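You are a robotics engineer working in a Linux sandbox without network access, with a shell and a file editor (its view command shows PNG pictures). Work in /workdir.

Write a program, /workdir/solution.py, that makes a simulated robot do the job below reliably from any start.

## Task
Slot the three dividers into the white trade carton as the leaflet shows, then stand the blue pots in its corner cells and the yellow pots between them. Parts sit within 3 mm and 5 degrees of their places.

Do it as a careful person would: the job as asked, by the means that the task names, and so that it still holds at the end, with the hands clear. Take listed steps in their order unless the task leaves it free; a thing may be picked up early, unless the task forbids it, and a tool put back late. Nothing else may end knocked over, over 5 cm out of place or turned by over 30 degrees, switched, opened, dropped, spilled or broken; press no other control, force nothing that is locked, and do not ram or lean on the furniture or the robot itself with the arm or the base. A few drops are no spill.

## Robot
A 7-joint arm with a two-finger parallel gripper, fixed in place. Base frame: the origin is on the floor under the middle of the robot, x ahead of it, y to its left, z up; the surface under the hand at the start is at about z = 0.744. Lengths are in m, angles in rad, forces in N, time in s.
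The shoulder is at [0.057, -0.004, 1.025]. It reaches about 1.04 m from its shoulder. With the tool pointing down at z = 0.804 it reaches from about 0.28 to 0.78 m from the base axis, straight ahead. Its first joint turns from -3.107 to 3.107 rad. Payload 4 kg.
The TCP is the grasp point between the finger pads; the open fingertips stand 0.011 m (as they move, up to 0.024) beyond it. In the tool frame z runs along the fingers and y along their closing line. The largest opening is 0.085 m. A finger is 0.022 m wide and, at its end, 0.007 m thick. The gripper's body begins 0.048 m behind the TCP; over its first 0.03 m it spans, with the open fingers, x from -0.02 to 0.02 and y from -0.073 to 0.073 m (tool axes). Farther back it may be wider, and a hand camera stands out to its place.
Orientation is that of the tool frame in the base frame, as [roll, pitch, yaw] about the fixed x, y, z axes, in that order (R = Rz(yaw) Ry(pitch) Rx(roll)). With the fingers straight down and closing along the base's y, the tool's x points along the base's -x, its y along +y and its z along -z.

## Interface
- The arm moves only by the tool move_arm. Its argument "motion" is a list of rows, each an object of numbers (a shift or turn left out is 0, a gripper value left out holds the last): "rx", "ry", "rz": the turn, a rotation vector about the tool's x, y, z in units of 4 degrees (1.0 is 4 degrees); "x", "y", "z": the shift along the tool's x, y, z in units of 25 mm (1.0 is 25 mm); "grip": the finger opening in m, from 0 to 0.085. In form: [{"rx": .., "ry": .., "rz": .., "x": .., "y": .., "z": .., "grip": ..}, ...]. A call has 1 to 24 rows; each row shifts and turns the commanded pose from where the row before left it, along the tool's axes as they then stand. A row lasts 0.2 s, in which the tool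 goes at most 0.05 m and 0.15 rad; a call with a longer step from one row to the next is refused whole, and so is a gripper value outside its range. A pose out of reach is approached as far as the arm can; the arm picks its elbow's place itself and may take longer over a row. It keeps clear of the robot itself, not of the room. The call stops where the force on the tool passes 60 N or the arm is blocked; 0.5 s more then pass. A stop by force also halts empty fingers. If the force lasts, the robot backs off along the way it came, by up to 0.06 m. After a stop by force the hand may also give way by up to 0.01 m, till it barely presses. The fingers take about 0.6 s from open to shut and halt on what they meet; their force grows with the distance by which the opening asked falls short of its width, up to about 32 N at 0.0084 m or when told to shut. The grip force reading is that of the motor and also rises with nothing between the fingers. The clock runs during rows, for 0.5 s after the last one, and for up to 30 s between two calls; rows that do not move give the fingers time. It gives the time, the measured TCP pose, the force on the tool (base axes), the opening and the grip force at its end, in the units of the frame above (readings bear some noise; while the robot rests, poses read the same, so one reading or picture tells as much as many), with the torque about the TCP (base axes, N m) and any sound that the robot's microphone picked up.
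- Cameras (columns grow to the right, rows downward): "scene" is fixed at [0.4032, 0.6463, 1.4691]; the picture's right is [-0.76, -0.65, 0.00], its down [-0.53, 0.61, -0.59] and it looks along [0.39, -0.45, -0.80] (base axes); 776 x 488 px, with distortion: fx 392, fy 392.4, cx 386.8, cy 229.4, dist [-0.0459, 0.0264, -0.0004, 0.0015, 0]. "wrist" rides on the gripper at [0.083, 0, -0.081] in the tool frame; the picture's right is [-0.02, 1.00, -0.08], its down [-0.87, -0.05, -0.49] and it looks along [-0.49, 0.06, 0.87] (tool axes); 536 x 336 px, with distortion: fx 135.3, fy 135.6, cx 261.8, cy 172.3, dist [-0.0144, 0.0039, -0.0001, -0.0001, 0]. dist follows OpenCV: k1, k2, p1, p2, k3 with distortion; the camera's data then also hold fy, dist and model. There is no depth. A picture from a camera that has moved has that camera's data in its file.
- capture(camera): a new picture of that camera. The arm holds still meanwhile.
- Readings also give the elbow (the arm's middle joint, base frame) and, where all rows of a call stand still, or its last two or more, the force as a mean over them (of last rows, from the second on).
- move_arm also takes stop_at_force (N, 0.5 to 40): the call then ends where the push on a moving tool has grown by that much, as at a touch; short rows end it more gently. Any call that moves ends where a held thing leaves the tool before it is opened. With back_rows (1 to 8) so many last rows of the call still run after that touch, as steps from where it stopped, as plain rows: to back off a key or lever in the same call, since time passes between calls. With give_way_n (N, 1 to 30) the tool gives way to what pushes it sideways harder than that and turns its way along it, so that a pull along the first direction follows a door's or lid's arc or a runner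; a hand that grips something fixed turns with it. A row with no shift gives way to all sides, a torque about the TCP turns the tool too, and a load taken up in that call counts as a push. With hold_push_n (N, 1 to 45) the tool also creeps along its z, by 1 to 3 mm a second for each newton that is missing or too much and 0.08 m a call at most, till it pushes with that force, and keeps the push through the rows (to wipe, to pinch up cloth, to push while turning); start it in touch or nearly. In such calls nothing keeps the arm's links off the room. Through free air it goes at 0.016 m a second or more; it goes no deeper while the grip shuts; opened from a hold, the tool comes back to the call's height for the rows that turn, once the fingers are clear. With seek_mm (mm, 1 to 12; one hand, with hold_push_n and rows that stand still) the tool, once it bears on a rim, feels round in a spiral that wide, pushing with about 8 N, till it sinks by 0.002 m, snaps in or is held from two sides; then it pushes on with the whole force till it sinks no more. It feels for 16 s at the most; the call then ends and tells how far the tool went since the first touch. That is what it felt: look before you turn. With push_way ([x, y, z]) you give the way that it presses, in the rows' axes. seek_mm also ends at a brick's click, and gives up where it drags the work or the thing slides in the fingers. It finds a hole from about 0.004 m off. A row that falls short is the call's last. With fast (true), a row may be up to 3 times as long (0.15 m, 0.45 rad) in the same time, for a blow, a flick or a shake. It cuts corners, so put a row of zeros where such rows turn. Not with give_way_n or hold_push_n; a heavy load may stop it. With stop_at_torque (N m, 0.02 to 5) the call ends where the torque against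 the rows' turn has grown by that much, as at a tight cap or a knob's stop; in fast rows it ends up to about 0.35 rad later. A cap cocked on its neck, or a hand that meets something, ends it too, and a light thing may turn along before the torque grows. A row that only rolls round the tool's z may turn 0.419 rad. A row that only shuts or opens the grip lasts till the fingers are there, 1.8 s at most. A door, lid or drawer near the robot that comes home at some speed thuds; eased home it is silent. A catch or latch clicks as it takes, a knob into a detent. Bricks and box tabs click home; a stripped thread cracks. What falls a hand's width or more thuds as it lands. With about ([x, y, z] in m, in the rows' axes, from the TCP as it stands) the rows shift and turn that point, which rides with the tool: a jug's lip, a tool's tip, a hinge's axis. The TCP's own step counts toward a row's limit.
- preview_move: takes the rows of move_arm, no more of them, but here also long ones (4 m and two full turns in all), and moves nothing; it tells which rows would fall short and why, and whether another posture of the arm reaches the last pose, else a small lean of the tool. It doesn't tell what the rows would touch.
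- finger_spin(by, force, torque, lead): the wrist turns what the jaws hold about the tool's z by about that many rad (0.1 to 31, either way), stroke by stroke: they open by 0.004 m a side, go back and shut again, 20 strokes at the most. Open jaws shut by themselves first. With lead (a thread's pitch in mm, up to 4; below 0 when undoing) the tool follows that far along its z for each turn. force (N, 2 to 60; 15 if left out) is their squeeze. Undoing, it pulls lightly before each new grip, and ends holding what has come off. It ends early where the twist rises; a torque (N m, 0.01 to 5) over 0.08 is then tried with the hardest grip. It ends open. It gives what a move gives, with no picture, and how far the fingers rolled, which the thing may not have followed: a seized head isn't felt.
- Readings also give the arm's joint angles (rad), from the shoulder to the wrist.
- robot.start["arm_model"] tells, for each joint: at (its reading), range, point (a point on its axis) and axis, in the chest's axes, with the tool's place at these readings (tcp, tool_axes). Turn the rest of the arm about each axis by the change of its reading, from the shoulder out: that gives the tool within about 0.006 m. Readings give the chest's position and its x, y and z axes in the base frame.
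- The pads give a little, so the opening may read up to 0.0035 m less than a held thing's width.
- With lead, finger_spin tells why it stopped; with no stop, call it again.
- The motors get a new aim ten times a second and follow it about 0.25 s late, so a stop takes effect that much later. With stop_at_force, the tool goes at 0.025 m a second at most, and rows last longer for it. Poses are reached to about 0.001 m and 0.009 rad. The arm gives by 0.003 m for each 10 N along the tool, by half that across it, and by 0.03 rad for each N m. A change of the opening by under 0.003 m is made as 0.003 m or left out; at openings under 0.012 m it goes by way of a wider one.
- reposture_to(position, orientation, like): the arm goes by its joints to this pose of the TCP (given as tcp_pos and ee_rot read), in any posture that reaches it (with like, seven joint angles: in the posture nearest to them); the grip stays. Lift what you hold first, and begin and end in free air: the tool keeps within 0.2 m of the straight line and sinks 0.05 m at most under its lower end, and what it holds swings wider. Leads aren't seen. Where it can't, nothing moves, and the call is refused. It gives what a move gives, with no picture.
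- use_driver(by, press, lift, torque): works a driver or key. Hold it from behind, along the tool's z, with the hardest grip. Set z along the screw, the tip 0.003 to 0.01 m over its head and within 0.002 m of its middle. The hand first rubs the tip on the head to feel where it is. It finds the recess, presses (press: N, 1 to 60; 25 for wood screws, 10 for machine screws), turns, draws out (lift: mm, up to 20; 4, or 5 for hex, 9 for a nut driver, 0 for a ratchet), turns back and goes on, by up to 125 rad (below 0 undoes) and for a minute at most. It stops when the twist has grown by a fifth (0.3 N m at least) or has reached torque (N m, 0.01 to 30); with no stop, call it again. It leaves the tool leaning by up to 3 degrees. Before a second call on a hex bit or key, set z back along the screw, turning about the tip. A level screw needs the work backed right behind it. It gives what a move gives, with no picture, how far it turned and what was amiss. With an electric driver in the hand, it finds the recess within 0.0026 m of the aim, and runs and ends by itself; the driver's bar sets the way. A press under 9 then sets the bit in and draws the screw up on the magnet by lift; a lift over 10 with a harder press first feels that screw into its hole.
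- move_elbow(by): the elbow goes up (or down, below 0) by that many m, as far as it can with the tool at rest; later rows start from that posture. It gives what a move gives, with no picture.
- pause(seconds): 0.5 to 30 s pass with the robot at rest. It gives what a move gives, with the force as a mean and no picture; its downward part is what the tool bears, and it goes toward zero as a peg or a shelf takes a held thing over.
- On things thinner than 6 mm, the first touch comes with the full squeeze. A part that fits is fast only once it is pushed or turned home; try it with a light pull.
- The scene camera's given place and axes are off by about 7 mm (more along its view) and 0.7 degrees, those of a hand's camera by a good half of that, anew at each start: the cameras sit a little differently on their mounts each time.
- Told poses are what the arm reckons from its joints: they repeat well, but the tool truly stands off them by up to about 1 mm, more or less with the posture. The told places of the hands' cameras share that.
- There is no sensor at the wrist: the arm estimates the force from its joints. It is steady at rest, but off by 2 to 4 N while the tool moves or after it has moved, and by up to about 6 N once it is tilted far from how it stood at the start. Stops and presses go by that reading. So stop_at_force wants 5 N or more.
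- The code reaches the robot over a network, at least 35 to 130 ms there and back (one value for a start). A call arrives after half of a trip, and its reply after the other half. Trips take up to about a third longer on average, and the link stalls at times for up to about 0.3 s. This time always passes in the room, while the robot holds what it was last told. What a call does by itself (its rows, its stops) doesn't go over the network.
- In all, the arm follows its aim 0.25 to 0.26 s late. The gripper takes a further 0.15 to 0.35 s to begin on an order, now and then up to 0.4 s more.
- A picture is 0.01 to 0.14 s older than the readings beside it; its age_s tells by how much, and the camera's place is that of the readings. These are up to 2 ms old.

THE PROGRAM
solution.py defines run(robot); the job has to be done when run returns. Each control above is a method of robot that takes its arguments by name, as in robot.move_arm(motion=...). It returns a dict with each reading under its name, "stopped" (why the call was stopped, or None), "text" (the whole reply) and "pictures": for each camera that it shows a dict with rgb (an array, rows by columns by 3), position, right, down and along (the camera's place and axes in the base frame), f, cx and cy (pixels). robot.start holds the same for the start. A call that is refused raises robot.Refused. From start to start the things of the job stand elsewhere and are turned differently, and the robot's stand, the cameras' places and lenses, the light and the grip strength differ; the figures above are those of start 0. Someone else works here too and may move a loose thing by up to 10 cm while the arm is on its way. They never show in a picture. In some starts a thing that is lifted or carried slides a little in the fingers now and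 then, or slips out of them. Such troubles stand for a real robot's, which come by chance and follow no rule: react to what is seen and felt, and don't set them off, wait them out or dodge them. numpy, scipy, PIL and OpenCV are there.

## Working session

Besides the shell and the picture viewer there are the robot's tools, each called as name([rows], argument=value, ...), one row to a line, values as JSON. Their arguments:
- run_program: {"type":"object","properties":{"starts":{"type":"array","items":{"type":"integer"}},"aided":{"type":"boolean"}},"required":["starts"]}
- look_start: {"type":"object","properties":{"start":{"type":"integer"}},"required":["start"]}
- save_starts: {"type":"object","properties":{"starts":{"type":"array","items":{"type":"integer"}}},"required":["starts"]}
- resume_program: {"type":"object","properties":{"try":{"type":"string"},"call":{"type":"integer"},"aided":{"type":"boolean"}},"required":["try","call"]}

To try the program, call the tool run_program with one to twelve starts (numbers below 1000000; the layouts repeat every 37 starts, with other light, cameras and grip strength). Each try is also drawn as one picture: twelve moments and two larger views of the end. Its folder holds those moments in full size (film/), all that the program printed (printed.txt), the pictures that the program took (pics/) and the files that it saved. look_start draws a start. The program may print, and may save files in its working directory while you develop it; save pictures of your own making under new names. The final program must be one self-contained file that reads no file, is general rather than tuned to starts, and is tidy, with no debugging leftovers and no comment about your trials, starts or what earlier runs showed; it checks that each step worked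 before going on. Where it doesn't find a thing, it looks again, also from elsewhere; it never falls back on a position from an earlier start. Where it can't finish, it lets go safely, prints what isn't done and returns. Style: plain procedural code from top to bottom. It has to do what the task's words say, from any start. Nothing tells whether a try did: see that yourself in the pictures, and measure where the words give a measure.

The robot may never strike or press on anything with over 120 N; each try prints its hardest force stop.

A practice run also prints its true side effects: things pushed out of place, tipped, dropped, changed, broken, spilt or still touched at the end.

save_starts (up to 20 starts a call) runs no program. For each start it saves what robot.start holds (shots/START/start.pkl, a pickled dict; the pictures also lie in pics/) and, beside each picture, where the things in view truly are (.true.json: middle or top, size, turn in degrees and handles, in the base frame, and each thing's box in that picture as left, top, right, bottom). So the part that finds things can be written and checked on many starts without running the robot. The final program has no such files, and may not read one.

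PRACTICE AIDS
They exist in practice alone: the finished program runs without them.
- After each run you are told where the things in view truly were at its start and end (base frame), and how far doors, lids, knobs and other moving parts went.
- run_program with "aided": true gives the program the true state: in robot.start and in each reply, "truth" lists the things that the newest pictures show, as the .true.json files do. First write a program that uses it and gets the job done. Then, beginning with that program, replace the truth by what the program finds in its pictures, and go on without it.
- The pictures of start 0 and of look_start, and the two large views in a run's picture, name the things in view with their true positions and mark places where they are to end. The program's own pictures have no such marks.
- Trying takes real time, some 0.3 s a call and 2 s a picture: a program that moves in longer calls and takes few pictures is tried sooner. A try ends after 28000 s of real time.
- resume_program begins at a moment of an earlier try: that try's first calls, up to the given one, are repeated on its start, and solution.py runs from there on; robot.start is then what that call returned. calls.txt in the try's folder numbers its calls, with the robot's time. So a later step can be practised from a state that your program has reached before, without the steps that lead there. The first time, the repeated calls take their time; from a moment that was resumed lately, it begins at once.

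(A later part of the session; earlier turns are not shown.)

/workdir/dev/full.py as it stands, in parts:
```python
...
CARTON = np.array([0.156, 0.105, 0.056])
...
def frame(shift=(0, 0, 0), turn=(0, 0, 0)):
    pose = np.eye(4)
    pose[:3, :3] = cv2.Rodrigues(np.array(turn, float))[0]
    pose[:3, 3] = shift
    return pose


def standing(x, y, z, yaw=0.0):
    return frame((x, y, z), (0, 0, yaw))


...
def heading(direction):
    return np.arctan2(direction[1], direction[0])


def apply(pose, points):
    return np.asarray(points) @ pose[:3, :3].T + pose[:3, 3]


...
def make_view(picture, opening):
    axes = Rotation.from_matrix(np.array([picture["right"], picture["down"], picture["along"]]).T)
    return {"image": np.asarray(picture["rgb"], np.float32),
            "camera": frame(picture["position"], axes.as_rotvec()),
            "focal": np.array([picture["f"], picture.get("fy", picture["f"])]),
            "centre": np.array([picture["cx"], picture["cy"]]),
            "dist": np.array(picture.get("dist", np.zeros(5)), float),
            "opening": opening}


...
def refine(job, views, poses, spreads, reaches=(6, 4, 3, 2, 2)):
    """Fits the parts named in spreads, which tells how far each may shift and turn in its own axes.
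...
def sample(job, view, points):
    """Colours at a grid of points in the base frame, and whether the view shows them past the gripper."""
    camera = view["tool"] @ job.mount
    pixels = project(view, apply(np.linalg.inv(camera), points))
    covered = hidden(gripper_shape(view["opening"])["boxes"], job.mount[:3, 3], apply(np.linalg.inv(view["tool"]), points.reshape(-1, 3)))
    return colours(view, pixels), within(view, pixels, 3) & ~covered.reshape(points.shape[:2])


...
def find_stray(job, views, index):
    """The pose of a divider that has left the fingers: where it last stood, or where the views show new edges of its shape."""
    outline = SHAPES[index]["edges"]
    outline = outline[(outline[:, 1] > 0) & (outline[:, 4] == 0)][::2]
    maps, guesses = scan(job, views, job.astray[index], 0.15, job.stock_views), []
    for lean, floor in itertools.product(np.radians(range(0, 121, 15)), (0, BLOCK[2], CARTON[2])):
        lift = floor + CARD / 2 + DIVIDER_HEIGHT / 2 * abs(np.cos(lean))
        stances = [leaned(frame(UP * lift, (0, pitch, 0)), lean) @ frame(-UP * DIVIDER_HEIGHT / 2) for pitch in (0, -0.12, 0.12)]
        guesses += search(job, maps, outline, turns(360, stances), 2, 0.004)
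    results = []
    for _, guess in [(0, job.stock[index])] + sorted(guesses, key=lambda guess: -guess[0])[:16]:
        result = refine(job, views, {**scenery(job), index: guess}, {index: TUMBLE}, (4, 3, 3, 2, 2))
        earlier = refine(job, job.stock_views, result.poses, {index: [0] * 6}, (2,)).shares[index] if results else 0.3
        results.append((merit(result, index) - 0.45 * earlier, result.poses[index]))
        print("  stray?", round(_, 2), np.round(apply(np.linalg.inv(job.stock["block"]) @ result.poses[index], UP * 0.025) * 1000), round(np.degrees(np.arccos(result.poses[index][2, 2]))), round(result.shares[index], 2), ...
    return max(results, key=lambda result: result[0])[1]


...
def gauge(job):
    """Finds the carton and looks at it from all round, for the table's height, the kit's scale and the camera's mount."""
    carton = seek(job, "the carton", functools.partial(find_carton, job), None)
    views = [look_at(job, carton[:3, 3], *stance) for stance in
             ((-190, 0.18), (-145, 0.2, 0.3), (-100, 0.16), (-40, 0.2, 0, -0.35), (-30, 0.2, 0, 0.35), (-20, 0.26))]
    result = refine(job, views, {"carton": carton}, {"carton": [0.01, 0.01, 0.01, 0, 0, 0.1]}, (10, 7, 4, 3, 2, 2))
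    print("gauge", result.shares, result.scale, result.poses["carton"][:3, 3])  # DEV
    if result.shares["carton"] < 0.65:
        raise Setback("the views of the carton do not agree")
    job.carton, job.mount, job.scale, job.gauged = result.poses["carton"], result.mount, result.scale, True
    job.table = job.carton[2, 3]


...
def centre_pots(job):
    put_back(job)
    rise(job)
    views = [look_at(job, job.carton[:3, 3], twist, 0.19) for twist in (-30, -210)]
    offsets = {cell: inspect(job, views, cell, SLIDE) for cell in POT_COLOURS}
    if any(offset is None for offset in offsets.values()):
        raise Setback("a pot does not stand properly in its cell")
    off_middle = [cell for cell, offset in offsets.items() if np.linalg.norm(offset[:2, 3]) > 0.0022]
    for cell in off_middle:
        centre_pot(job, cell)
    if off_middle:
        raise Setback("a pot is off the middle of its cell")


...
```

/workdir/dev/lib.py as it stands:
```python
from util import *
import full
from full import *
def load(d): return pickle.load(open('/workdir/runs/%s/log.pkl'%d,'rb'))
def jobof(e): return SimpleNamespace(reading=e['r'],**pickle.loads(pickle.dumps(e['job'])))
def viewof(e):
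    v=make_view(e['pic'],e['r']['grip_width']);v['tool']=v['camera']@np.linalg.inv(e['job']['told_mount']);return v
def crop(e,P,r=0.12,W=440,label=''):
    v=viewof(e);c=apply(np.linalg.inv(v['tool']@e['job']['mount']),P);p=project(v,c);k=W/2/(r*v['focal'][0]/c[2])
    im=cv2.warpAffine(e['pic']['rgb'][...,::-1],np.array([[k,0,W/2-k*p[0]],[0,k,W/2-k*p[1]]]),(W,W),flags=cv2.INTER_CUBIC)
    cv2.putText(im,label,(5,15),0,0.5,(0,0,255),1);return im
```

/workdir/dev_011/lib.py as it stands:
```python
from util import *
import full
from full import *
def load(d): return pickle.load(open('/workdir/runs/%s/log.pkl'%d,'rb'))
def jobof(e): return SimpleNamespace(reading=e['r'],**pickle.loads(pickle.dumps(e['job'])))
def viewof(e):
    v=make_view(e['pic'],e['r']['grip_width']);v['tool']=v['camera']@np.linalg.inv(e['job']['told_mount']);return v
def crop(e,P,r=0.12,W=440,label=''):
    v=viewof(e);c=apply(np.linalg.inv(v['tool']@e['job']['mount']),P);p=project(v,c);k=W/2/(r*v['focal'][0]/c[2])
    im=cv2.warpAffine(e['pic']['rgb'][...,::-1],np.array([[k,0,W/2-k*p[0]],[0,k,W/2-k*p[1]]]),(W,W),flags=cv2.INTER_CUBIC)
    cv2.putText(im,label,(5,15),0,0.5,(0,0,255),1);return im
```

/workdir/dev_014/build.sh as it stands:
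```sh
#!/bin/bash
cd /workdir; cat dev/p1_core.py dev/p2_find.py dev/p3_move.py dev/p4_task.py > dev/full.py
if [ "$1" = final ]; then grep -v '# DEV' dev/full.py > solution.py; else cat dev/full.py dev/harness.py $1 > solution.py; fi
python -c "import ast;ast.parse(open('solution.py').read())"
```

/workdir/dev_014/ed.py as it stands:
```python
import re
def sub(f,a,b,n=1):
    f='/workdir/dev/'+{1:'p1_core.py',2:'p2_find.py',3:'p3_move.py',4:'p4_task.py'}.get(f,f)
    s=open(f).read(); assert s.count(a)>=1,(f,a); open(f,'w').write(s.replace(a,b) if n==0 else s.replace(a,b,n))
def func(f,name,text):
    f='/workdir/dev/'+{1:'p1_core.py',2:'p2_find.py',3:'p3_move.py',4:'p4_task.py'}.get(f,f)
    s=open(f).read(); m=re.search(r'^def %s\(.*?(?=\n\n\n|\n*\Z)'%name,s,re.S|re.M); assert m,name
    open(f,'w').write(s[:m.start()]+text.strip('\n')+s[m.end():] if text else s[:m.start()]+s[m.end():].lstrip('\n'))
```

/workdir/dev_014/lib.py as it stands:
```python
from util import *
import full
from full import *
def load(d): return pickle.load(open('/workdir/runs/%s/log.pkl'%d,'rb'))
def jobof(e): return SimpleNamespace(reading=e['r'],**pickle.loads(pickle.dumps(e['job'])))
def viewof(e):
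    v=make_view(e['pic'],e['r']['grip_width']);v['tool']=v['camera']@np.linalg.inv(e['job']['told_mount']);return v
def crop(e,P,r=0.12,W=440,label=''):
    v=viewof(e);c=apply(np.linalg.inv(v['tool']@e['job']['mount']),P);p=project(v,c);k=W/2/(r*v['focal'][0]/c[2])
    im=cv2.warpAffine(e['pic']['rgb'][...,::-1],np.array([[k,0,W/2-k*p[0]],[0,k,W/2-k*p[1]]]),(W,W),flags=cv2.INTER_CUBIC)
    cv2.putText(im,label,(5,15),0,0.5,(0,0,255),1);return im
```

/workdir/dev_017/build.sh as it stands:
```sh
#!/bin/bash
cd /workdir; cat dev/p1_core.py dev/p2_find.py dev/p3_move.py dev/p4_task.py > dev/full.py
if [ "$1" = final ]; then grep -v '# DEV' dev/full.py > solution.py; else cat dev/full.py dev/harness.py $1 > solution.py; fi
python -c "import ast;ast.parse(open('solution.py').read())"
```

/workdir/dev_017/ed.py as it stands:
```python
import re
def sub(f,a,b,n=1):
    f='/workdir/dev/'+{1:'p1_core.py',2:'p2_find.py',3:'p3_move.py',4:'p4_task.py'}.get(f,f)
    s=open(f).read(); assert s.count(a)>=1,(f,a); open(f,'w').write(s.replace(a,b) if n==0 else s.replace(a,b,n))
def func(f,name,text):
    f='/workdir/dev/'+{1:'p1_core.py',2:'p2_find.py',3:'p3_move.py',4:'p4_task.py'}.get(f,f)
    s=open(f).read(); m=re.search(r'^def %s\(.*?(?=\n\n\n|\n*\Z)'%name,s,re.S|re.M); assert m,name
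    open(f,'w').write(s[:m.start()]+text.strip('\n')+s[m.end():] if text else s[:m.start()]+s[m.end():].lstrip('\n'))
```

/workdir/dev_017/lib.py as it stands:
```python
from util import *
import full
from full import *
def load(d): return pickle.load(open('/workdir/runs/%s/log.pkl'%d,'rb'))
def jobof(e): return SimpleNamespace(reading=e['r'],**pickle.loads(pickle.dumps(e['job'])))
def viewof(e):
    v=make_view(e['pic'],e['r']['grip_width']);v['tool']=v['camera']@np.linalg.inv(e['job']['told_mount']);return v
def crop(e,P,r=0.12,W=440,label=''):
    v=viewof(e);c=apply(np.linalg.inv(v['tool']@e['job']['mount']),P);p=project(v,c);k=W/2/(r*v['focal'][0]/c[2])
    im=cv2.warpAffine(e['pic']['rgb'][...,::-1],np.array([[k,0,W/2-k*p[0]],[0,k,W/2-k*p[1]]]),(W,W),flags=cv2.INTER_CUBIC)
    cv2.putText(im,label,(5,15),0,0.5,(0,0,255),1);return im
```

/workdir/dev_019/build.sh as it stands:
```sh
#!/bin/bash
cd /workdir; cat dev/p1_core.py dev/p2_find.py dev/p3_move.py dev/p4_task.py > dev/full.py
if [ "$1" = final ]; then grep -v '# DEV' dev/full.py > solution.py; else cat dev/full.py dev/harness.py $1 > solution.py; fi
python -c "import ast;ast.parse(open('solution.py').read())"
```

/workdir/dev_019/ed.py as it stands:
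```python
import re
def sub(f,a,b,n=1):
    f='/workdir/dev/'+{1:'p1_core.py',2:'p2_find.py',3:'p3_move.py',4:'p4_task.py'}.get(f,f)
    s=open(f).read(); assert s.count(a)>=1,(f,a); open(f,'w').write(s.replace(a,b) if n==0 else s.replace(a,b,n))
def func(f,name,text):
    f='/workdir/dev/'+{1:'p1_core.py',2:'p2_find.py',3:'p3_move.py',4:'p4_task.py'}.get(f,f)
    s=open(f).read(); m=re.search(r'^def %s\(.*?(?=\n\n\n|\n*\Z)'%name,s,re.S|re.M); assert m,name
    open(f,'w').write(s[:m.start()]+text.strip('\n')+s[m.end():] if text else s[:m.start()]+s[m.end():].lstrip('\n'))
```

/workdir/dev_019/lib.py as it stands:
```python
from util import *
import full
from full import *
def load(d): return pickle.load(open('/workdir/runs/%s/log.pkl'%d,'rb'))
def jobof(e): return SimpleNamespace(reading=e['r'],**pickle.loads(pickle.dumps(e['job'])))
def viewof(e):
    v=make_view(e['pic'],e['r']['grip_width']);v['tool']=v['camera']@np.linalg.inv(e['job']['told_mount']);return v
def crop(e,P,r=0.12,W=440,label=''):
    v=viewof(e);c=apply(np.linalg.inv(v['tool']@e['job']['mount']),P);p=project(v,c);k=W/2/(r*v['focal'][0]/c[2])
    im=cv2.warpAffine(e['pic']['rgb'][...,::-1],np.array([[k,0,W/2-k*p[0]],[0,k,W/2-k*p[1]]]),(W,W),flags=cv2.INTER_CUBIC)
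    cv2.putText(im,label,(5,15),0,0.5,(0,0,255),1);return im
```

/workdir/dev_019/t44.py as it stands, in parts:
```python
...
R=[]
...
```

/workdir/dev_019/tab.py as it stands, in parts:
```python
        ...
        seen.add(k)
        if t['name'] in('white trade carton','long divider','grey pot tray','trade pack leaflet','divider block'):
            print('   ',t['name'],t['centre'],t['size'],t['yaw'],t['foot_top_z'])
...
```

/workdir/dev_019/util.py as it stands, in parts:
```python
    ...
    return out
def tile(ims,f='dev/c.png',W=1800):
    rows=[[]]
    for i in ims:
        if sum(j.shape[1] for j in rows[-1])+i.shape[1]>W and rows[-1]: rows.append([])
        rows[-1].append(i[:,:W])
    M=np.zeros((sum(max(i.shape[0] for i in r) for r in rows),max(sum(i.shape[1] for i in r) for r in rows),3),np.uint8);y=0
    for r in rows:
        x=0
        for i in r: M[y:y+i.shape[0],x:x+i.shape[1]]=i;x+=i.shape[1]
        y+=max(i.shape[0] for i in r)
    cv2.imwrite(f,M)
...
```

```bash
cd /workdir; for s in 41 48 38 40; do echo == $s; grep -E "inspect \(|gauge" runs/020_start$s/printed.txt | grep -v pic | cut -c1-150; done; python - <<'E'
import sys; sys.path.insert(0,'dev')
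from lib import *
L=load('020_start41')
for t in L[-1]['truth'][:5]: print(t)
for s in (41,48):
  L=load('020_start%d'%s)
  for e in L[-8:]:
    T=e['truth'];c=[t for t in T if 'carton' in t['name']]
    if not c: continue
    c=c[0];sc=e['job']['scale'];o=[]
    for t in T:
        if t['name'].endswith('pot'):
            p=apply(np.linalg.inv(standing(*c['centre'],np.radians(c['yaw']))),t['centre'])*1000
            g={'y':(0,25.5),'b':(51,25.5)}[t['name'][0]]*np.sign(p[:2])*sc
            o.append(str(np.round(p[:2]-g,1)))
    print(e['n'],e['tag'][-25:],c['centre'],c['yaw'],round(np.degrees(heading(e['job']['carton'][:3,0])),1),*o)
E
```

```text
== 41
gauge {'carton': np.float64(0.9559887922557023), 'gripper': np.float64(0.5756331246930012)} 1.0399606149466094 [0.67142292 0.11411634 0.72627381]
inspect (0, -0.5) [ 1.12  0.3  -1.1 ] 0.0 0.82
inspect (0, 0.5) [ 1.77  0.77 -0.89] 0.0 0.77
inspect (-1, -0.5) [ 0.85  1.83 -0.86] 0.0 0.74
inspect (-1, 0.5) [ 2.18  1.63 -0.96] -0.0 0.75
inspect (1, -0.5) [ 1.17  1.73 -0.76] -0.0 0.7
inspect (1, 0.5) [ 1.12 -0.01 -0.77] 0.0 0.57
inspect (0, -0.5) [ 1.12  0.29 -1.05] 0.0 0.8
inspect (0, 0.5) [ 1.73  0.72 -0.79] 0.0 0.74
inspect (-1, -0.5) [ 0.7   1.92 -0.85] 0.0 0.7
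inspect (-1, 0.5) [ 0.37 -0.45 -0.14] -0.0 0.7
inspect (1, -0.5) [ 1.18  1.72 -0.74] -0.0 0.72
inspect (1, 0.5) [ 1.1  -0.68 -0.46] -0.0 0.55
== 48
gauge {'carton': np.float64(0.9167824402938236), 'gripper': np.float64(0.8597938144329897)} 1.0280613826262726 [0.55032185 0.1989668  0.73340522]
inspect (0, -0.5) [ 0.87 -0.39 -1.07] 0.0 0.91
inspect (0, 0.5) [ 0.96 -0.81 -1.19] 0.0 0.8
inspect (-1, -0.5) [ 1.19  0.08 -1.29] 0.0 0.81
inspect (-1, 0.5) [ 0.15 -0.32 -1.08] 0.0 0.82
inspect (1, -0.5) [ 1.41 -1.13 -1.28] 0.0 0.79
inspect (1, 0.5) [-0.83 -0.47 -1.15] 0.0 0.67
== 38
gauge {'carton': np.float64(0.9571673956953792), 'gripper': np.float64(0.8752505445804731)} 1.0345860830286213 [0.58066722 0.02088637 0.74273051]
inspect (0, -0.5) [ 0.28 -0.12 -0.91] 0.0 0.9
inspect (0, 0.5) [-0.   -0.67 -0.9 ] -0.0 0.91
inspect (-1, -0.5) [ 0.24 -1.08 -1.  ] -0.0 0.79
inspect (-1, 0.5) [ 0.96  0.41 -0.82] -0.0 0.72
inspect (1, -0.5) [ 0.65 -0.47 -0.75] -0.0 0.84
inspect (1, 0.5) [ 0.58 -0.59 -0.71] -0.0 0.76
== 40
gauge {'carton': np.float64(0.8778508872594412), 'gripper': np.float64(0.83628830486953)} 0.9820339417679181 [0.6733094  0.12602377 0.7331392 ]
inspect (0, -0.5) [-0.62  0.68 -0.63] 0.0 0.92
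inspect (0, 0.5) [ 0.15 -0.9  -0.62] 0.0 0.86
inspect (-1, -0.5) [ 0.85  2.05 -0.54] 0.0 0.79
inspect (-1, 0.5) [-0.03  0.93 -0.95] -0.0 0.73
inspect (1, -0.5) [-0.99  0.36 -0.79] -0.0 0.88
inspect (1, 0.5) [-0.3  -0.33 -0.62] 0.0 0.81
inspect (0, -0.5) [-0.72  0.63 -0.84] 0.0 0.92
inspect (0, 0.5) [ 0.16 -0.8  -0.72] 0.0 0.91
inspect (-1, -0.5) [ 0.46 -0.53 -0.71] 0.0 0.79
inspect (-1, 0.5) [-0.18  0.9  -1.03] 0.0 0.73
inspect (1, -0.5) [-0.83  0.41 -0.86] 0.0 0.92
inspect (1, 0.5) [-0.25 -0.33 -0.66] 0.0 0.76
{'name': 'white trade carton', 'centre': [0.663, 0.11, 0.76], 'size': [0.158, 0.107, 0.057], 'yaw': -112.0, 'tilt': 0, 'foot_top_z': [0.731, 0.788]}
{'name': 'long divider', 'centre': [0.662, 0.109, 0.761], 'size': [0.151, 0.003, 0.051], 'yaw': 68.0, 'tilt': 0, 'foot_top_z': [0.735, 0.786]}
{'name': 'short divider', 'centre': [0.652, 0.085, 0.761], 'size': [0.099, 0.003, 0.051], 'yaw': 158.0, 'tilt': 0, 'foot_top_z': [0.735, 0.786]}
{'name': 'short divider', 'centre': [0.672, 0.133, 0.761], 'size': [0.099, 0.003, 0.051], 'yaw': 157.0, 'tilt': 1, 'foot_top_z': [0.735, 0.786]}
{'name': 'blue tab pot', 'centre': [0.658, 0.169, 0.773], 'size': [0.043, 0.043, 0.076], 'yaw': -45.0, 'tilt': 0, 'foot_top_z': [0.735, 0.811]}
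329 /fill_cells/hover/look_in [0.663, 0.11, 0.76] -112.0 67.1 [-0.9 -2.8] [-3.2 -0.8] [-0.7 -2.9] [-1.3 -2.4] [-1.2 -2.2] [-0.8 -0.8]
332 attempt/fill_cells/hover [0.663, 0.11, 0.76] -112.0 67.4 [ 0.6 -1.1] [-3.2 -0.8] [-0.7 -2.9] [-1.3 -2.4] [-1.2 -2.2] [-0.8 -0.8]
341 ll_cells/overview/look_at [0.663, 0.11, 0.76] -112.0 67.4 [ 0.2 -0.2] [-3.2 -0.8] [-0.7 -2.9] [-1.3 -2.4] [-1.2 -2.2] [-0.8 -0.8]
344 tempt/centre_pots/look_at [0.663, 0.11, 0.76] -112.0 67.4 [ 0.2 -0.2] [-3.2 -0.8] [-0.7 -2.9] [-1.3 -2.4] [-1.2 -2.2] [-0.8 -0.8]
346 tempt/centre_pots/look_at [0.663, 0.11, 0.76] -112.0 67.4 [ 0.2 -0.2] [-3.2 -0.8] [-0.7 -2.9] [-1.3 -2.4] [-1.2 -2.2] [-0.8 -0.8]
365 tempt/centre_pots/look_at [0.663, 0.11, 0.76] -112.0 67.2 [ 0.2 -0.2] [-0.4  0.3] [-0.7 -2.9] [-1.3 -2.4] [-1.2 -2.2] [-0.8 -0.8]
367 tempt/centre_pots/look_at [0.663, 0.11, 0.76] -112.0 67.2 [ 0.2 -0.2] [-0.4  0.3] [-0.7 -2.9] [-1.3 -2.4] [-1.2 -2.2] [-0.8 -0.8]
1  [0.663, 0.11, 0.76] -112.0 67.2 [ 0.2 -0.2] [-0.4  0.3] [-0.7 -2.9] [-1.3 -2.4] [-1.2 -2.2] [-0.8 -0.8]
299 seek/look_closely/look_at [0.545, 0.208, 0.762] -94.0 86.5 [144.5 -38.2] [0.5 0.8] [-2.6  1. ] [-1.2  1.4] [-1.9  0.7] [-1.2  1.1]
302 tempt/fill_cells/take_pot [0.545, 0.208, 0.762] -94.0 86.5 [144.5 -38.2] [0.5 0.8] [-2.6  1. ] [-1.2  1.4] [-1.9  0.7] [-1.2  1.1]
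310 /fill_cells/hover/look_in [0.545, 0.208, 0.762] -94.0 86.5 [-0.8 -0.6] [0.5 0.8] [-2.6  1. ] [-1.2  1.4] [-1.9  0.7] [-1.2  1.1]
313 attempt/fill_cells/hover [0.545, 0.208, 0.762] -94.0 86.7 [-0.9  0.4] [0.5 0.8] [-2.6  1. ] [-1.2  1.4] [-1.9  0.7] [-1.2  1.1]
322 ll_cells/overview/look_at [0.545, 0.208, 0.762] -94.0 86.6 [ 0.2 -0.5] [0.5 0.8] [-2.6  1. ] [-1.2  0.4] [-1.9  0.7] [-1.2  1.1]
325 tempt/centre_pots/look_at [0.545, 0.208, 0.762] -94.0 86.6 [ 0.2 -0.5] [0.5 0.8] [-2.6  1. ] [-1.2  0.4] [-1.9  0.7] [-1.2  1.1]
327 tempt/centre_pots/look_at [0.545, 0.208, 0.762] -94.0 86.6 [ 0.2 -0.5] [0.5 0.8] [-2.6  1. ] [-1.2  0.4] [-1.9  0.7] [-1.2  1.1]
1  [0.545, 0.208, 0.762] -94.0 86.5 [ 0.2 -0.5] [0.5 0.8] [-2.6  1. ] [-1.2  0.4] [-1.9  0.7] [-1.2  1.1]
```

```bash
cd /workdir; cat > dev/t45.py <<'E'
from lib import *
def true_scale(T):
    lo,hi=0,9
    for t in T:
        N={'white trade carton':CARTON,'long divider':[.1483,0,.05],'short divider':[.0972,0,.05],'blue tab pot':[0,0,.075]}.get(t['name'],[])
        for a,b in zip(t['size'],N):
            if b: lo=max(lo,(a-.0005)/b);hi=min(hi,(a+.0005)/b)
    return (lo+hi)/2
if __name__=='__main__':
 G=[]
 for r in sys.argv[1:]:
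  for d in sorted(glob.glob('runs/%s_*/log.pkl'%r)):
    L=load(d[5:-8]);e=[e for e in L if e['job']['gauged']][0];E=[e for e in L if e['tag'].endswith('gauge/look_at')][-6:]
    T=sum([e['truth'] for e in E],[]);c=[t for t in T if 'carton' in t['name']][0]
    g=[l for l in open(d[:-7]+'printed.txt') if l.startswith('gauge')][-1]
    print(d[5:-8],'scale %.3f err %+.1f%%'%(true_scale(T),100*(e['job']['scale']-true_scale(T))),'table %+.1f top %+.1f'%(1000*(e['job']['table']-c['foot_top_z'][0]),1000*(e['job']['table']+.056*e['job']['scale']-c['foot_top_z'][1])),g.split('64(')[1][:4],g.split('64(')[2][:4],np.round((e['job']['mount']-e['job']['told_mount'])[:3,3]*1000,1))
    G.append((d[5:-8],E,e['job']))
 pickle.dump(G,open('/tmp/gauge.pkl','wb'))
E
python dev/t45.py 012 017 019 020
```

```text
012_start12 scale 1.021 err -0.1% table -1.0 top -1.0 0.89 0.83 [-2.2  1.9  1.5]
012_start14 scale 0.996 err +0.1% table -1.4 top -0.6 0.89 0.83 [-8.1  0.8  4. ]
012_start15 scale 1.015 err +0.2% table -0.2 top -0.2 0.94 0.84 [-9.2 -0.4  1.5]
012_start18 scale 0.973 err +0.1% table -1.1 top -0.6 0.89 0.85 [ 2.2 -1.1  1.7]
012_start22 scale 0.991 err -0.0% table -1.3 top -0.9 0.79 0.82 [-3.7 -2.4  3.1]
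012_start23 scale 0.963 err +0.0% table -1.2 top -1.2 0.89 0.87 [ 0.5  3.7 -2. ]
012_start24 scale 0.973 err +0.3% table -1.6 top -0.9 0.87 0.82 [ 6.1  1.5 -7. ]
012_start25 scale 0.985 err +0.1% table -1.1 top -0.9 0.89 0.85 [0.8 0.6 3. ]
012_start26 scale 1.002 err +0.1% table -0.9 top -0.7 0.91 0.87 [ 0.5  2.  -6.4]
012_start5 scale 1.023 err -0.1% table -1.0 top -0.8 0.92 0.85 [-5.5  0.5  1.2]
012_start8 scale 1.009 err -0.4% table -0.2 top +0.1 0.90 0.80 [-4.7 -1.5  7. ]
017_start0 scale 0.991 err -0.2% table -0.6 top -0.2 0.95 0.89 [2.6 1.7 1.4]
017_start1 scale 1.038 err -0.3% table -0.8 top -0.8 0.93 0.86 [-2.1  0.9  0.3]
017_start10 scale 0.963 err +0.3% table -1.1 top -1.0 0.94 0.83 [ 0.7  0.6 -4.4]
017_start2 scale 1.009 err +0.2% table -1.0 top -0.4 0.95 0.85 [1.4 3.  0.1]
017_start3 scale 0.977 err +0.1% table -0.9 top -0.1 0.96 0.85 [-0.9  1.8 -2.9]
017_start4 scale 1.015 err +0.1% table -0.4 top -0.5 0.93 0.87 [-1.7  3.1  1.6]
017_start5 scale 1.023 err -0.2% table -0.7 top -0.5 0.92 0.84 [-5.5  0.6  1.3]
017_start8 scale 1.009 err -0.1% table -0.9 top -0.5 0.90 0.81 [-4.8 -1.3  7. ]
019_start11 scale 1.028 err +0.2% table -0.6 top -0.9 0.94 0.88 [ 1.6  0.1 -1.1]
019_start13 scale 1.002 err +0.1% table +0.1 top +0.2 0.95 0.86 [ -0.2   0.5 -11.2]
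019_start15 scale 1.015 err +0.3% table -0.3 top -0.3 0.95 0.87 [-9.2 -0.3  1.6]
019_start23 scale 0.963 err +0.2% table -1.4 top -1.4 0.89 0.86 [ 0.6  3.9 -2. ]
019_start34 scale 0.985 err +0.2% table -1.7 top -1.4 0.91 0.85 [-2.4 -0.  -2.1]
019_start9 scale 0.960 err -0.0% table -0.8 top -0.1 0.88 0.82 [-1.  -0.1  4.4]
020_start37 scale 0.991 err +0.2% table -0.9 top -0.3 0.94 0.87 [-3.2 -3.7 -3.1]
020_start38 scale 1.038 err -0.4% table -0.3 top -0.3 0.95 0.87 [3.9 0.4 0.4]
020_start39 scale 1.009 err +0.1% table -1.0 top -0.4 0.94 0.84 [-1.8  8.  -1.1]
020_start40 scale 0.977 err +0.5% table -0.9 top +0.1 0.87 0.83 [-0.9  1.  -3.4]
020_start41 scale 1.015 err +2.5% table -4.7 top -3.5 0.95 0.57 [-2.7  4.9  5.8]
020_start42 scale 1.023 err +0.4% table -1.2 top -0.7 0.96 0.85 [-4.4  3.6 12.9]
020_start43 scale 0.966 err +0.0% table -1.0 top -0.9 0.95 0.87 [-3.1 -1.8  0.8]
020_start44 scale 0.966 err -0.1% table -0.3 top -0.3 0.97 0.87 [-2.9  3.4 -6.3]
020_start45 scale 1.009 err -0.0% table -0.6 top -0.2 0.95 0.84 [-2.7  2.4 -2.2]
020_start46 scale 0.960 err +0.0% table -1.2 top -0.5 0.93 0.84 [ 0.5  2.5 -4.1]
020_start47 scale 0.963 err -0.1% table -0.8 top -0.9 0.91 0.87 [2.5 3.6 0.5]
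020_start48 scale 1.028 err -0.0% table +0.4 top -0.0 0.91 0.85 [ 4.8 -1.9 -7.5]
```

```bash
cd /workdir; cat > dev/t46.py <<'E'
from t45 import *
import time
for name,E,j in pickle.load(open('/tmp/gauge.pkl','rb')):
    if name not in sys.argv[1:]: continue
    job=jobof(E[0]);views=[viewof(e) for e in E];T=sum([e['truth'] for e in E],[]);c=[t for t in T if 'carton' in t['name']][0]
    for sh in [np.zeros(3)]+[s*a*.009 for a in np.eye(3) for s in (-1,1)]:
        t=time.time();job.mount=job.told_mount@frame(sh)
        r=refine(job, views, {"carton": j['carton']}, {"carton": [0.01, 0.01, 0.01, 0, 0, 0.1]}, (10, 7, 4, 3, 2, 2))
        print(name,sh,{k:round(float(v),2) for k,v in r.shares.items()},'%+.1f%%'%(100*(r.scale-true_scale(T))),np.round((r.mount-job.told_mount)[:3,3]*1000,1),round(time.time()-t,1))
E
python dev/t46.py 020_start41 020_start42 019_start13
```

```text
019_start13 [0. 0. 0.] {'carton': 0.95, 'gripper': 0.87} +0.1% [ -0.2   0.5 -11.2] 0.6
019_start13 [-0.01 -0.   -0.  ] {'carton': 0.94, 'gripper': 0.37} -2.7% [ 3.5 -0.2  1.1] 0.6
019_start13 [0.01 0.   0.  ] {'carton': 0.93, 'gripper': 0.22} -5.7% [-1.1  3.4  5.8] 0.5
019_start13 [-0.   -0.01 -0.  ] {'carton': 0.95, 'gripper': 0.87} +0.1% [ -0.2   0.5 -11.2] 0.5
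019_start13 [0.   0.01 0.  ] {'carton': 0.95, 'gripper': 0.87} +0.1% [ -0.3   0.4 -11.2] 0.5
019_start13 [-0.   -0.   -0.01] {'carton': 0.95, 'gripper': 0.87} +0.1% [ -0.2   0.4 -11.2] 0.6
019_start13 [0.   0.   0.01] {'carton': 0.95, 'gripper': 0.87} +0.1% [ -0.2   0.5 -11.2] 0.6
020_start41 [0. 0. 0.] {'carton': 0.96, 'gripper': 0.58} +2.4% [-2.8  4.9  5.8] 0.5
020_start41 [-0.01 -0.   -0.  ] {'carton': 0.62, 'gripper': 0.36} -4.9% [-6.7 -9.8  3.4] 0.5
020_start41 [0.01 0.   0.  ] {'carton': 0.96, 'gripper': 0.87} +0.3% [-8.2  5.4  7.1] 0.5
020_start41 [-0.   -0.01 -0.  ] {'carton': 0.54, 'gripper': 0.52} +6.0% [ 6.2 -0.4 -3.2] 0.5
020_start41 [0.   0.01 0.  ] {'carton': 0.96, 'gripper': 0.87} +0.3% [-8.2  5.3  7.1] 0.5
020_start41 [-0.   -0.   -0.01] {'carton': 0.74, 'gripper': 0.5} +4.3% [-1.4  1.8  1.3] 0.5
020_start41 [0.   0.   0.01] {'carton': 0.96, 'gripper': 0.82} +0.3% [-8.1  5.3  7.1] 0.5
020_start42 [0. 0. 0.] {'carton': 0.96, 'gripper': 0.85} +0.4% [-4.4  3.6 12.9] 0.5
020_start42 [-0.01 -0.   -0.  ] {'carton': 0.63, 'gripper': 0.45} +13.7% [ -6.6 -14.  -21.1] 0.5
020_start42 [0.01 0.   0.  ] {'carton': 0.96, 'gripper': 0.85} +0.4% [-4.4  3.6 12.9] 0.5
020_start42 [-0.   -0.01 -0.  ] {'carton': 0.53, 'gripper': 0.57} +6.0% [ 6.6 -0.4  6.8] 0.5
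020_start42 [0.   0.01 0.  ] {'carton': 0.96, 'gripper': 0.67} +0.4% [-4.5  3.7 12.8] 0.5
020_start42 [-0.   -0.   -0.01] {'carton': 0.78, 'gripper': 0.56} +2.9% [ 0.8  2.5 11.3] 0.5
020_start42 [0.   0.   0.01] {'carton': 0.96, 'gripper': 0.85} +0.4% [-4.4  3.6 12.9] 0.5
```

```bash
cd /workdir/dev; python - <<'E'
from ed import *
sub(3,'''    result = refine(job, views, {"carton": carton}, {"carton": [0.01, 0.01, 0.01, 0, 0, 0.1]}, (10, 7, 4, 3, 2, 2))
''','''    results = []
    for shift in itertools.product((-0.007, 0.007, 0), repeat=3):
        job.mount = job.told_mount @ frame(shift)
        results.append(refine(job, views, {"carton": carton}, {"carton": [0.01, 0.01, 0.01, 0, 0, 0.1]}, (10, 7, 4, 3, 2, 2)))
    result = max(results, key=lambda result: sum(result.shares.values()))
''')
sub(4,'''    off_middle = [cell for cell, offset in offsets.items() if np.linalg.norm(offset[:2, 3]) > 0.0022]
''','''    off_middle = [cell for cell, offset in offsets.items() if np.linalg.norm(offset[:2, 3]) > (0.0021 if job.trouble else 0.0016)]
''')
E
cd ..; dev/build.sh; cat > dev/t46.py <<'E'
from t45 import *
for name,E,j in pickle.load(open('/tmp/gauge.pkl','rb'))[int(sys.argv[1])::2]:
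    job=jobof(E[0]);views=[viewof(e) for e in E];T=sum([e['truth'] for e in E],[]);R=[]
    for sh in itertools.product((-0.007, 0.007, 0), repeat=3):
        job.mount=job.told_mount@frame(sh)
        R.append(refine(job, views, {"carton": j['carton']}, {"carton": [0.01, 0.01, 0.01, 0, 0, 0.1]}, (10, 7, 4, 3, 2, 2)))
    r=max(R,key=lambda r:sum(r.shares.values()))
    print(name,{k:round(float(v),2) for k,v in r.shares.items()},'%+.1f%%'%(100*(r.scale-true_scale(T))),np.round((r.mount-j['mount'])[:3,3]*1000,1),sum(np.linalg.norm((q.mount-r.mount)[:3,3])<.0007 for q in R))
E
python dev/t46.py 0 > /tmp/a & python dev/t46.py 1; wait; cat /tmp/a
```

```text
Still running in the background as job /tmp/bash_jobs.1000/8ccf5e6aab59 (pid 16311).
```

```bash
cd /workdir; for s in 42 44; do echo == $s; grep -B16 "NOTE regrip" runs/020_start$s/printed.txt | cut -c1-220; done; grep -B6 -A6 askew runs/020_start46/printed.txt | cut -c1-200
```

```text
== 42
  block? [0.487 0.298] 0.4 0.61
  block? [0.495 0.234] 0.42 0.62
  block? [0.621 0.172] 0.22 0.45
  block? [0.445 0.294] 0.46 0.26
[113] pic 32 attempt/slot_divider/take_divider/find_stock/look_across t=205
[115] pic 33 attempt/slot_divider/take_divider/find_stock/look_across t=210
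[119] pic 34 attempt/slot_divider/take_divider t=216
pre {'block': np.float64(0.9375703680630255)} [ 0.71 -0.23  0.  ]
[128] pic 35 attempt/slot_divider/hover/look_in t=229
track {'carton': 0.74, 2: 0.69} [-0.19  1.45]
in hand [-4.000e-02  0.000e+00  5.235e+01] [-0.09 -0.17 56.91]
[131] pic 36 attempt/slot_divider/hover t=234
track {'carton': 0.79} [ 0.23 -0.49]
[133] STOP attempt/slot_divider/tip_in stopped in row 22: the force on the tool changed by as much as was asked; the commanded pose now lies on the r [0.3, -1.1, 0.7] [0.2, 0.06, -0.03] 0.0027 [0.014, 0.822, -0.571, 1.39
left over 0.05850394412173032
[138] STOP attempt/slot_divider/regrip/move stopped in row 13: the force on the tool changed by as much as was asked; the commanded pose now lies on the r [1.2, -1.1, 1.0] [0.3, 0.35, -0.03] 0.0027 [0.328, 0.778, -0.335,
NOTE regrip 0.016415530671470613
== 44
  block? [0.605 0.244] 0.53 0.47
  block? [0.613 0.384] 0.44 0.33
  block? [0.667 0.22 ] 0.58 0.58
  block? [0.657 0.29 ] 0.57 0.46
[77] pic 24 attempt/slot_divider/take_divider/find_stock/look_across t=143
[79] pic 25 attempt/slot_divider/take_divider/find_stock/look_across t=149
[83] pic 26 attempt/slot_divider/take_divider t=154
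pre {'block': np.float64(0.9426694658295193)} [0.23 0.13 0.  ]
[92] pic 27 attempt/slot_divider/hover/look_in t=165
track {'carton': 0.86, 1: 0.67} [0.19 0.3 ]
in hand [-0.26  0.   49.51] [-0.48 -0.13 49.21]
[95] pic 28 attempt/slot_divider/hover t=169
track {'carton': 0.88} [0.42 0.03]
[99] STOP attempt/slot_divider/tip_in/move stopped in row 5: the force on the tool changed by as much as was asked; the commanded pose now lies on the ro [1.2, 0.7, 1.9] [-0.05, 0.02, -0.1] 0.0029 [-0.267, 0.857, -0.524,
left over 0.039036341598314706
[104] STOP attempt/slot_divider/regrip/move stopped in row 21: the force on the tool changed by as much as was asked; the commanded pose now lies on the r [0.7, -0.2, 1.1] [-0.04, 0.01, 0.16] 0.0029 [0.201, 1.037, -0.368
NOTE regrip -0.0020858022707384016
track {'carton': 0.86} [-2.17  0.35]
[141] STOP attempt/slot_divider/press_home/move stopped in row 16: the force on the tool changed by as much as was asked; the commanded pose now lies on the r [-0.9, -2.1, 0.4] [0.34, -0.02, -0.06] 0.
proud 8.079952972073201e-05
[145] pic 38 attempt/square_divider/overview/look_at t=249
track {'carton': 0.89, 1: 0.65} [0.42 0.27]
inspect 1 [-0.24  0.03 -0.24] -2.9 0.65
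SETBACK (1,) it seems to stand askew
[158] pic 39 attempt/square_divider/overview/look_at t=277
track {'carton': 0.9, 1: 0.87} [ 0.16 -0.12]
inspect 1 [-0.27 -0.02  0.36] -0.0 0.87
[161] pic 40 attempt/square_divider/overview/look_at t=279
track {'carton': 0.91, 2: 0.83} [ 0.31 -0.1 ]
inspect 2 [ 0.2  -0.31  0.18] 0.3 0.83
```

```bash
sleep 45; cat /tmp/bash_jobs.1000/8ccf5e6aab59/stdout; cat /tmp/bash_jobs.1000/8ccf5e6aab59/rc; top -bn1 | head -12
```

```text
top - 19:20:10 up  7:13,  0 users,  load average: 3.77, 3.42, 2.42
Tasks: 83 total, 3 running, 80 sleep, 0 d-sleep, 0 stopped, 0 zombie
%Cpu(s): 95.3 us,  4.7 sy,  0.0 ni,  0.0 id,  0.0 wa,  0.0 hi,  0.0 si,  0.0 st 
MiB Mem :   3984.7 total,   3183.6 free,    644.9 used,    404.4 buff/cache     
MiB Swap:      0.0 total,      0.0 free,      0.0 used.   3339.8 avail Mem 

  PID USER      PR  NI    VIRT    RES    SHR S  %CPU  %MEM     TIME+ COMMAND
16320 agent     20   0  558108 172516  47200 R  98.6   4.2  10:23.08 python3.13
16319 agent     20   0  570172 184584  47244 R  93.7   4.5  10:22.35 python3.13
    1 root      10 -10   66444  14132  10136 S   0.0   0.3   2:14.55 process_a+
    2 root      20   0       0      0      0 S   0.0   0.0   0:00.01 kthreadd
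    3 root      20   0       0      0      0 S   0.0   0.0   0:00.00 pool_work+cat: /tmp/bash_jobs.1000/8ccf5e6aab59/rc: No such file or directory
```

```bash
cd /workdir; cat > dev/t47.py <<'E'
from lib import *
ims=[]
for d in sorted(glob.glob('runs/020_*/log.pkl')):
    L=load(d[5:-8]);T=[t for e in L for t in e['truth'] if t['name']=='trade pack leaflet']
    t=T[0]
    if not ims: print(t)
    job=jobof(L[-1]);job.held=None
    P=standing(*t['centre'],np.radians(t['yaw']))@frame(turn=(np.radians(t['tilt'] or 60),0,0))
    x,y=np.meshgrid(np.linspace(-.2,.2,400),np.linspace(.18,-.18,360));G=apply(P,np.dstack([x,y,0*x]))
    best=max((e for e in L[:40] if e['job']['held'] is None),key=lambda e:sample(job,viewof(e),G[::20,::20])[1].mean()/np.linalg.norm(np.subtract(e['pic']['position'],t['centre']))**.5)
    ims.append(np.clip(sample(job,viewof(best),G)[0],0,255).astype(np.uint8)[...,::-1])
cv2.imwrite('dev/c.png',np.vstack([np.hstack(ims[i:i+4]) for i in range(0,12,4)]))
E
python dev/t47.py;  cat /tmp/bash_jobs.1000/8ccf5e6aab59/stdout
```

```text
{'name': 'trade pack leaflet', 'centre': [0.806, 0.025, 0.876], 'size': [0.42, 0.193, 0.265], 'yaw': -86.0, 'tilt': 0, 'foot_top_z': [0.744, 1.009]}
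```

View /workdir/dev/c.png

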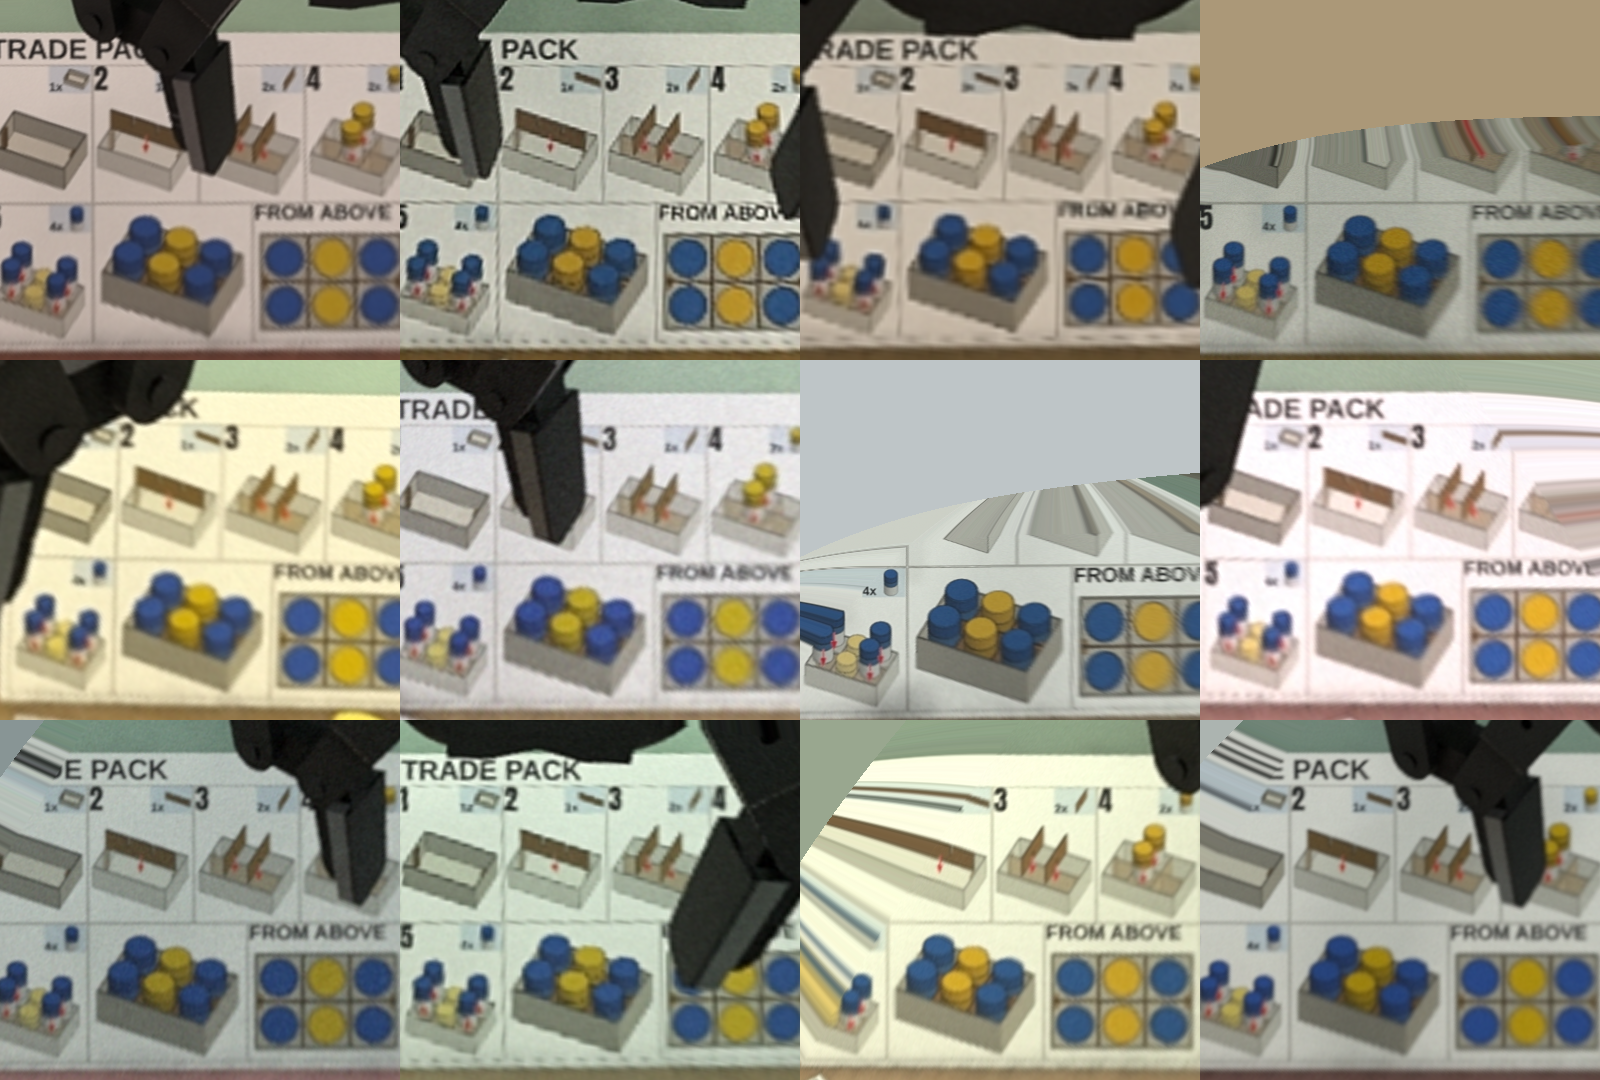

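```bash
sleep 20; cat /tmp/bash_jobs.1000/8ccf5e6aab59/stdout; cat /tmp/bash_jobs.1000/8ccf5e6aab59/rc
```

```text
cat: /tmp/bash_jobs.1000/8ccf5e6aab59/rc: No such file or directory
```

```bash
cat /tmp/bash_jobs.1000/8ccf5e6aab59/stdout | sed "s/'carton'://; s/'gripper'://; s/_start/ /"
```

```text
012 14 { 0.9,  0.84} +0.1% [-0.   0.1 -0. ] 10
012 18 { 0.9,  0.86} +0.1% [ 0.  -0.1  0. ] 14
012 23 { 0.89,  0.88} +0.1% [0. 0. 0.] 15
012 25 { 0.89,  0.86} +0.1% [0. 0. 0.] 9
012 5 { 0.93,  0.86} -0.1% [0. 0. 0.] 13
017 0 { 0.96,  0.9} -0.2% [ 0.  -0.1  0. ] 17
017 10 { 0.95,  0.84} +0.3% [-0. -0. -0.] 12
017 3 { 0.96,  0.86} +0.1% [ 0.  0. -0.] 17
017 5 { 0.93,  0.84} -0.2% [-0.   0.1 -0. ] 13
019 11 { 0.95,  0.89} +0.3% [-0.1 -0.1 -0. ] 13
019 15 { 0.95,  0.88} +0.3% [ 0. -0.  0.] 12
019 34 { 0.91,  0.86} +0.0% [ 0.1 -0.1  0. ] 21
020 37 { 0.94,  0.88} +0.1% [ 0.  0. -0.] 18
020 39 { 0.94,  0.85} +0.2% [0. 0. 0.] 11
020 41 { 0.96,  0.87} +0.3% [-5.5  0.4  1.3] 13
020 43 { 0.96,  0.88} +0.1% [-0.  0. -0.] 17
020 45 { 0.95,  0.85} -0.0% [-0.  0. -0.] 16
020 47 { 0.92,  0.88} -0.0% [-0.   0.1 -0. ] 15
012 12 { 0.9,  0.84} -0.1% [0. 0. 0.] 12
012 15 { 0.95,  0.84} +0.2% [-0. -0. -0.] 13
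012 22 { 0.79,  0.83} -0.1% [-0.  -0.1  0. ] 13
012 24 { 0.89,  0.82} +0.3% [-0.  0. -0.] 11
012 26 { 0.91,  0.88} +0.1% [0. 0. 0.] 16
012 8 { 0.9,  0.81} -0.4% [-0.  0. -0.] 13
017 1 { 0.94,  0.86} -0.3% [-0. -0.  0.] 11
017 2 { 0.95,  0.86} +0.2% [0. 0. 0.] 15
017 4 { 0.94,  0.87} +0.1% [-0.  0. -0.] 18
017 8 { 0.9,  0.82} -0.1% [0. 0. 0.] 14
019 13 { 0.95,  0.87} +0.1% [-0.  -0.2  0. ] 16
019 23 { 0.9,  0.87} +0.2% [-0.  0. -0.] 15
019 9 { 0.88,  0.83} -0.1% [0. 0. 0.] 14
020 38 { 0.96,  0.88} -0.4% [0. 0. 0.] 15
020 40 { 0.88,  0.84} +0.5% [0. 0. 0.] 14
020 42 { 0.96,  0.85} +0.4% [-0.  0.  0.] 10
020 44 { 0.97,  0.88} -0.1% [-0. -0. -0.] 18
020 46 { 0.93,  0.85} +0.0% [0. 0. 0.] 14
020 48 { 0.92,  0.87} -0.0% [ 0.  -0.1  0. ] 12
```

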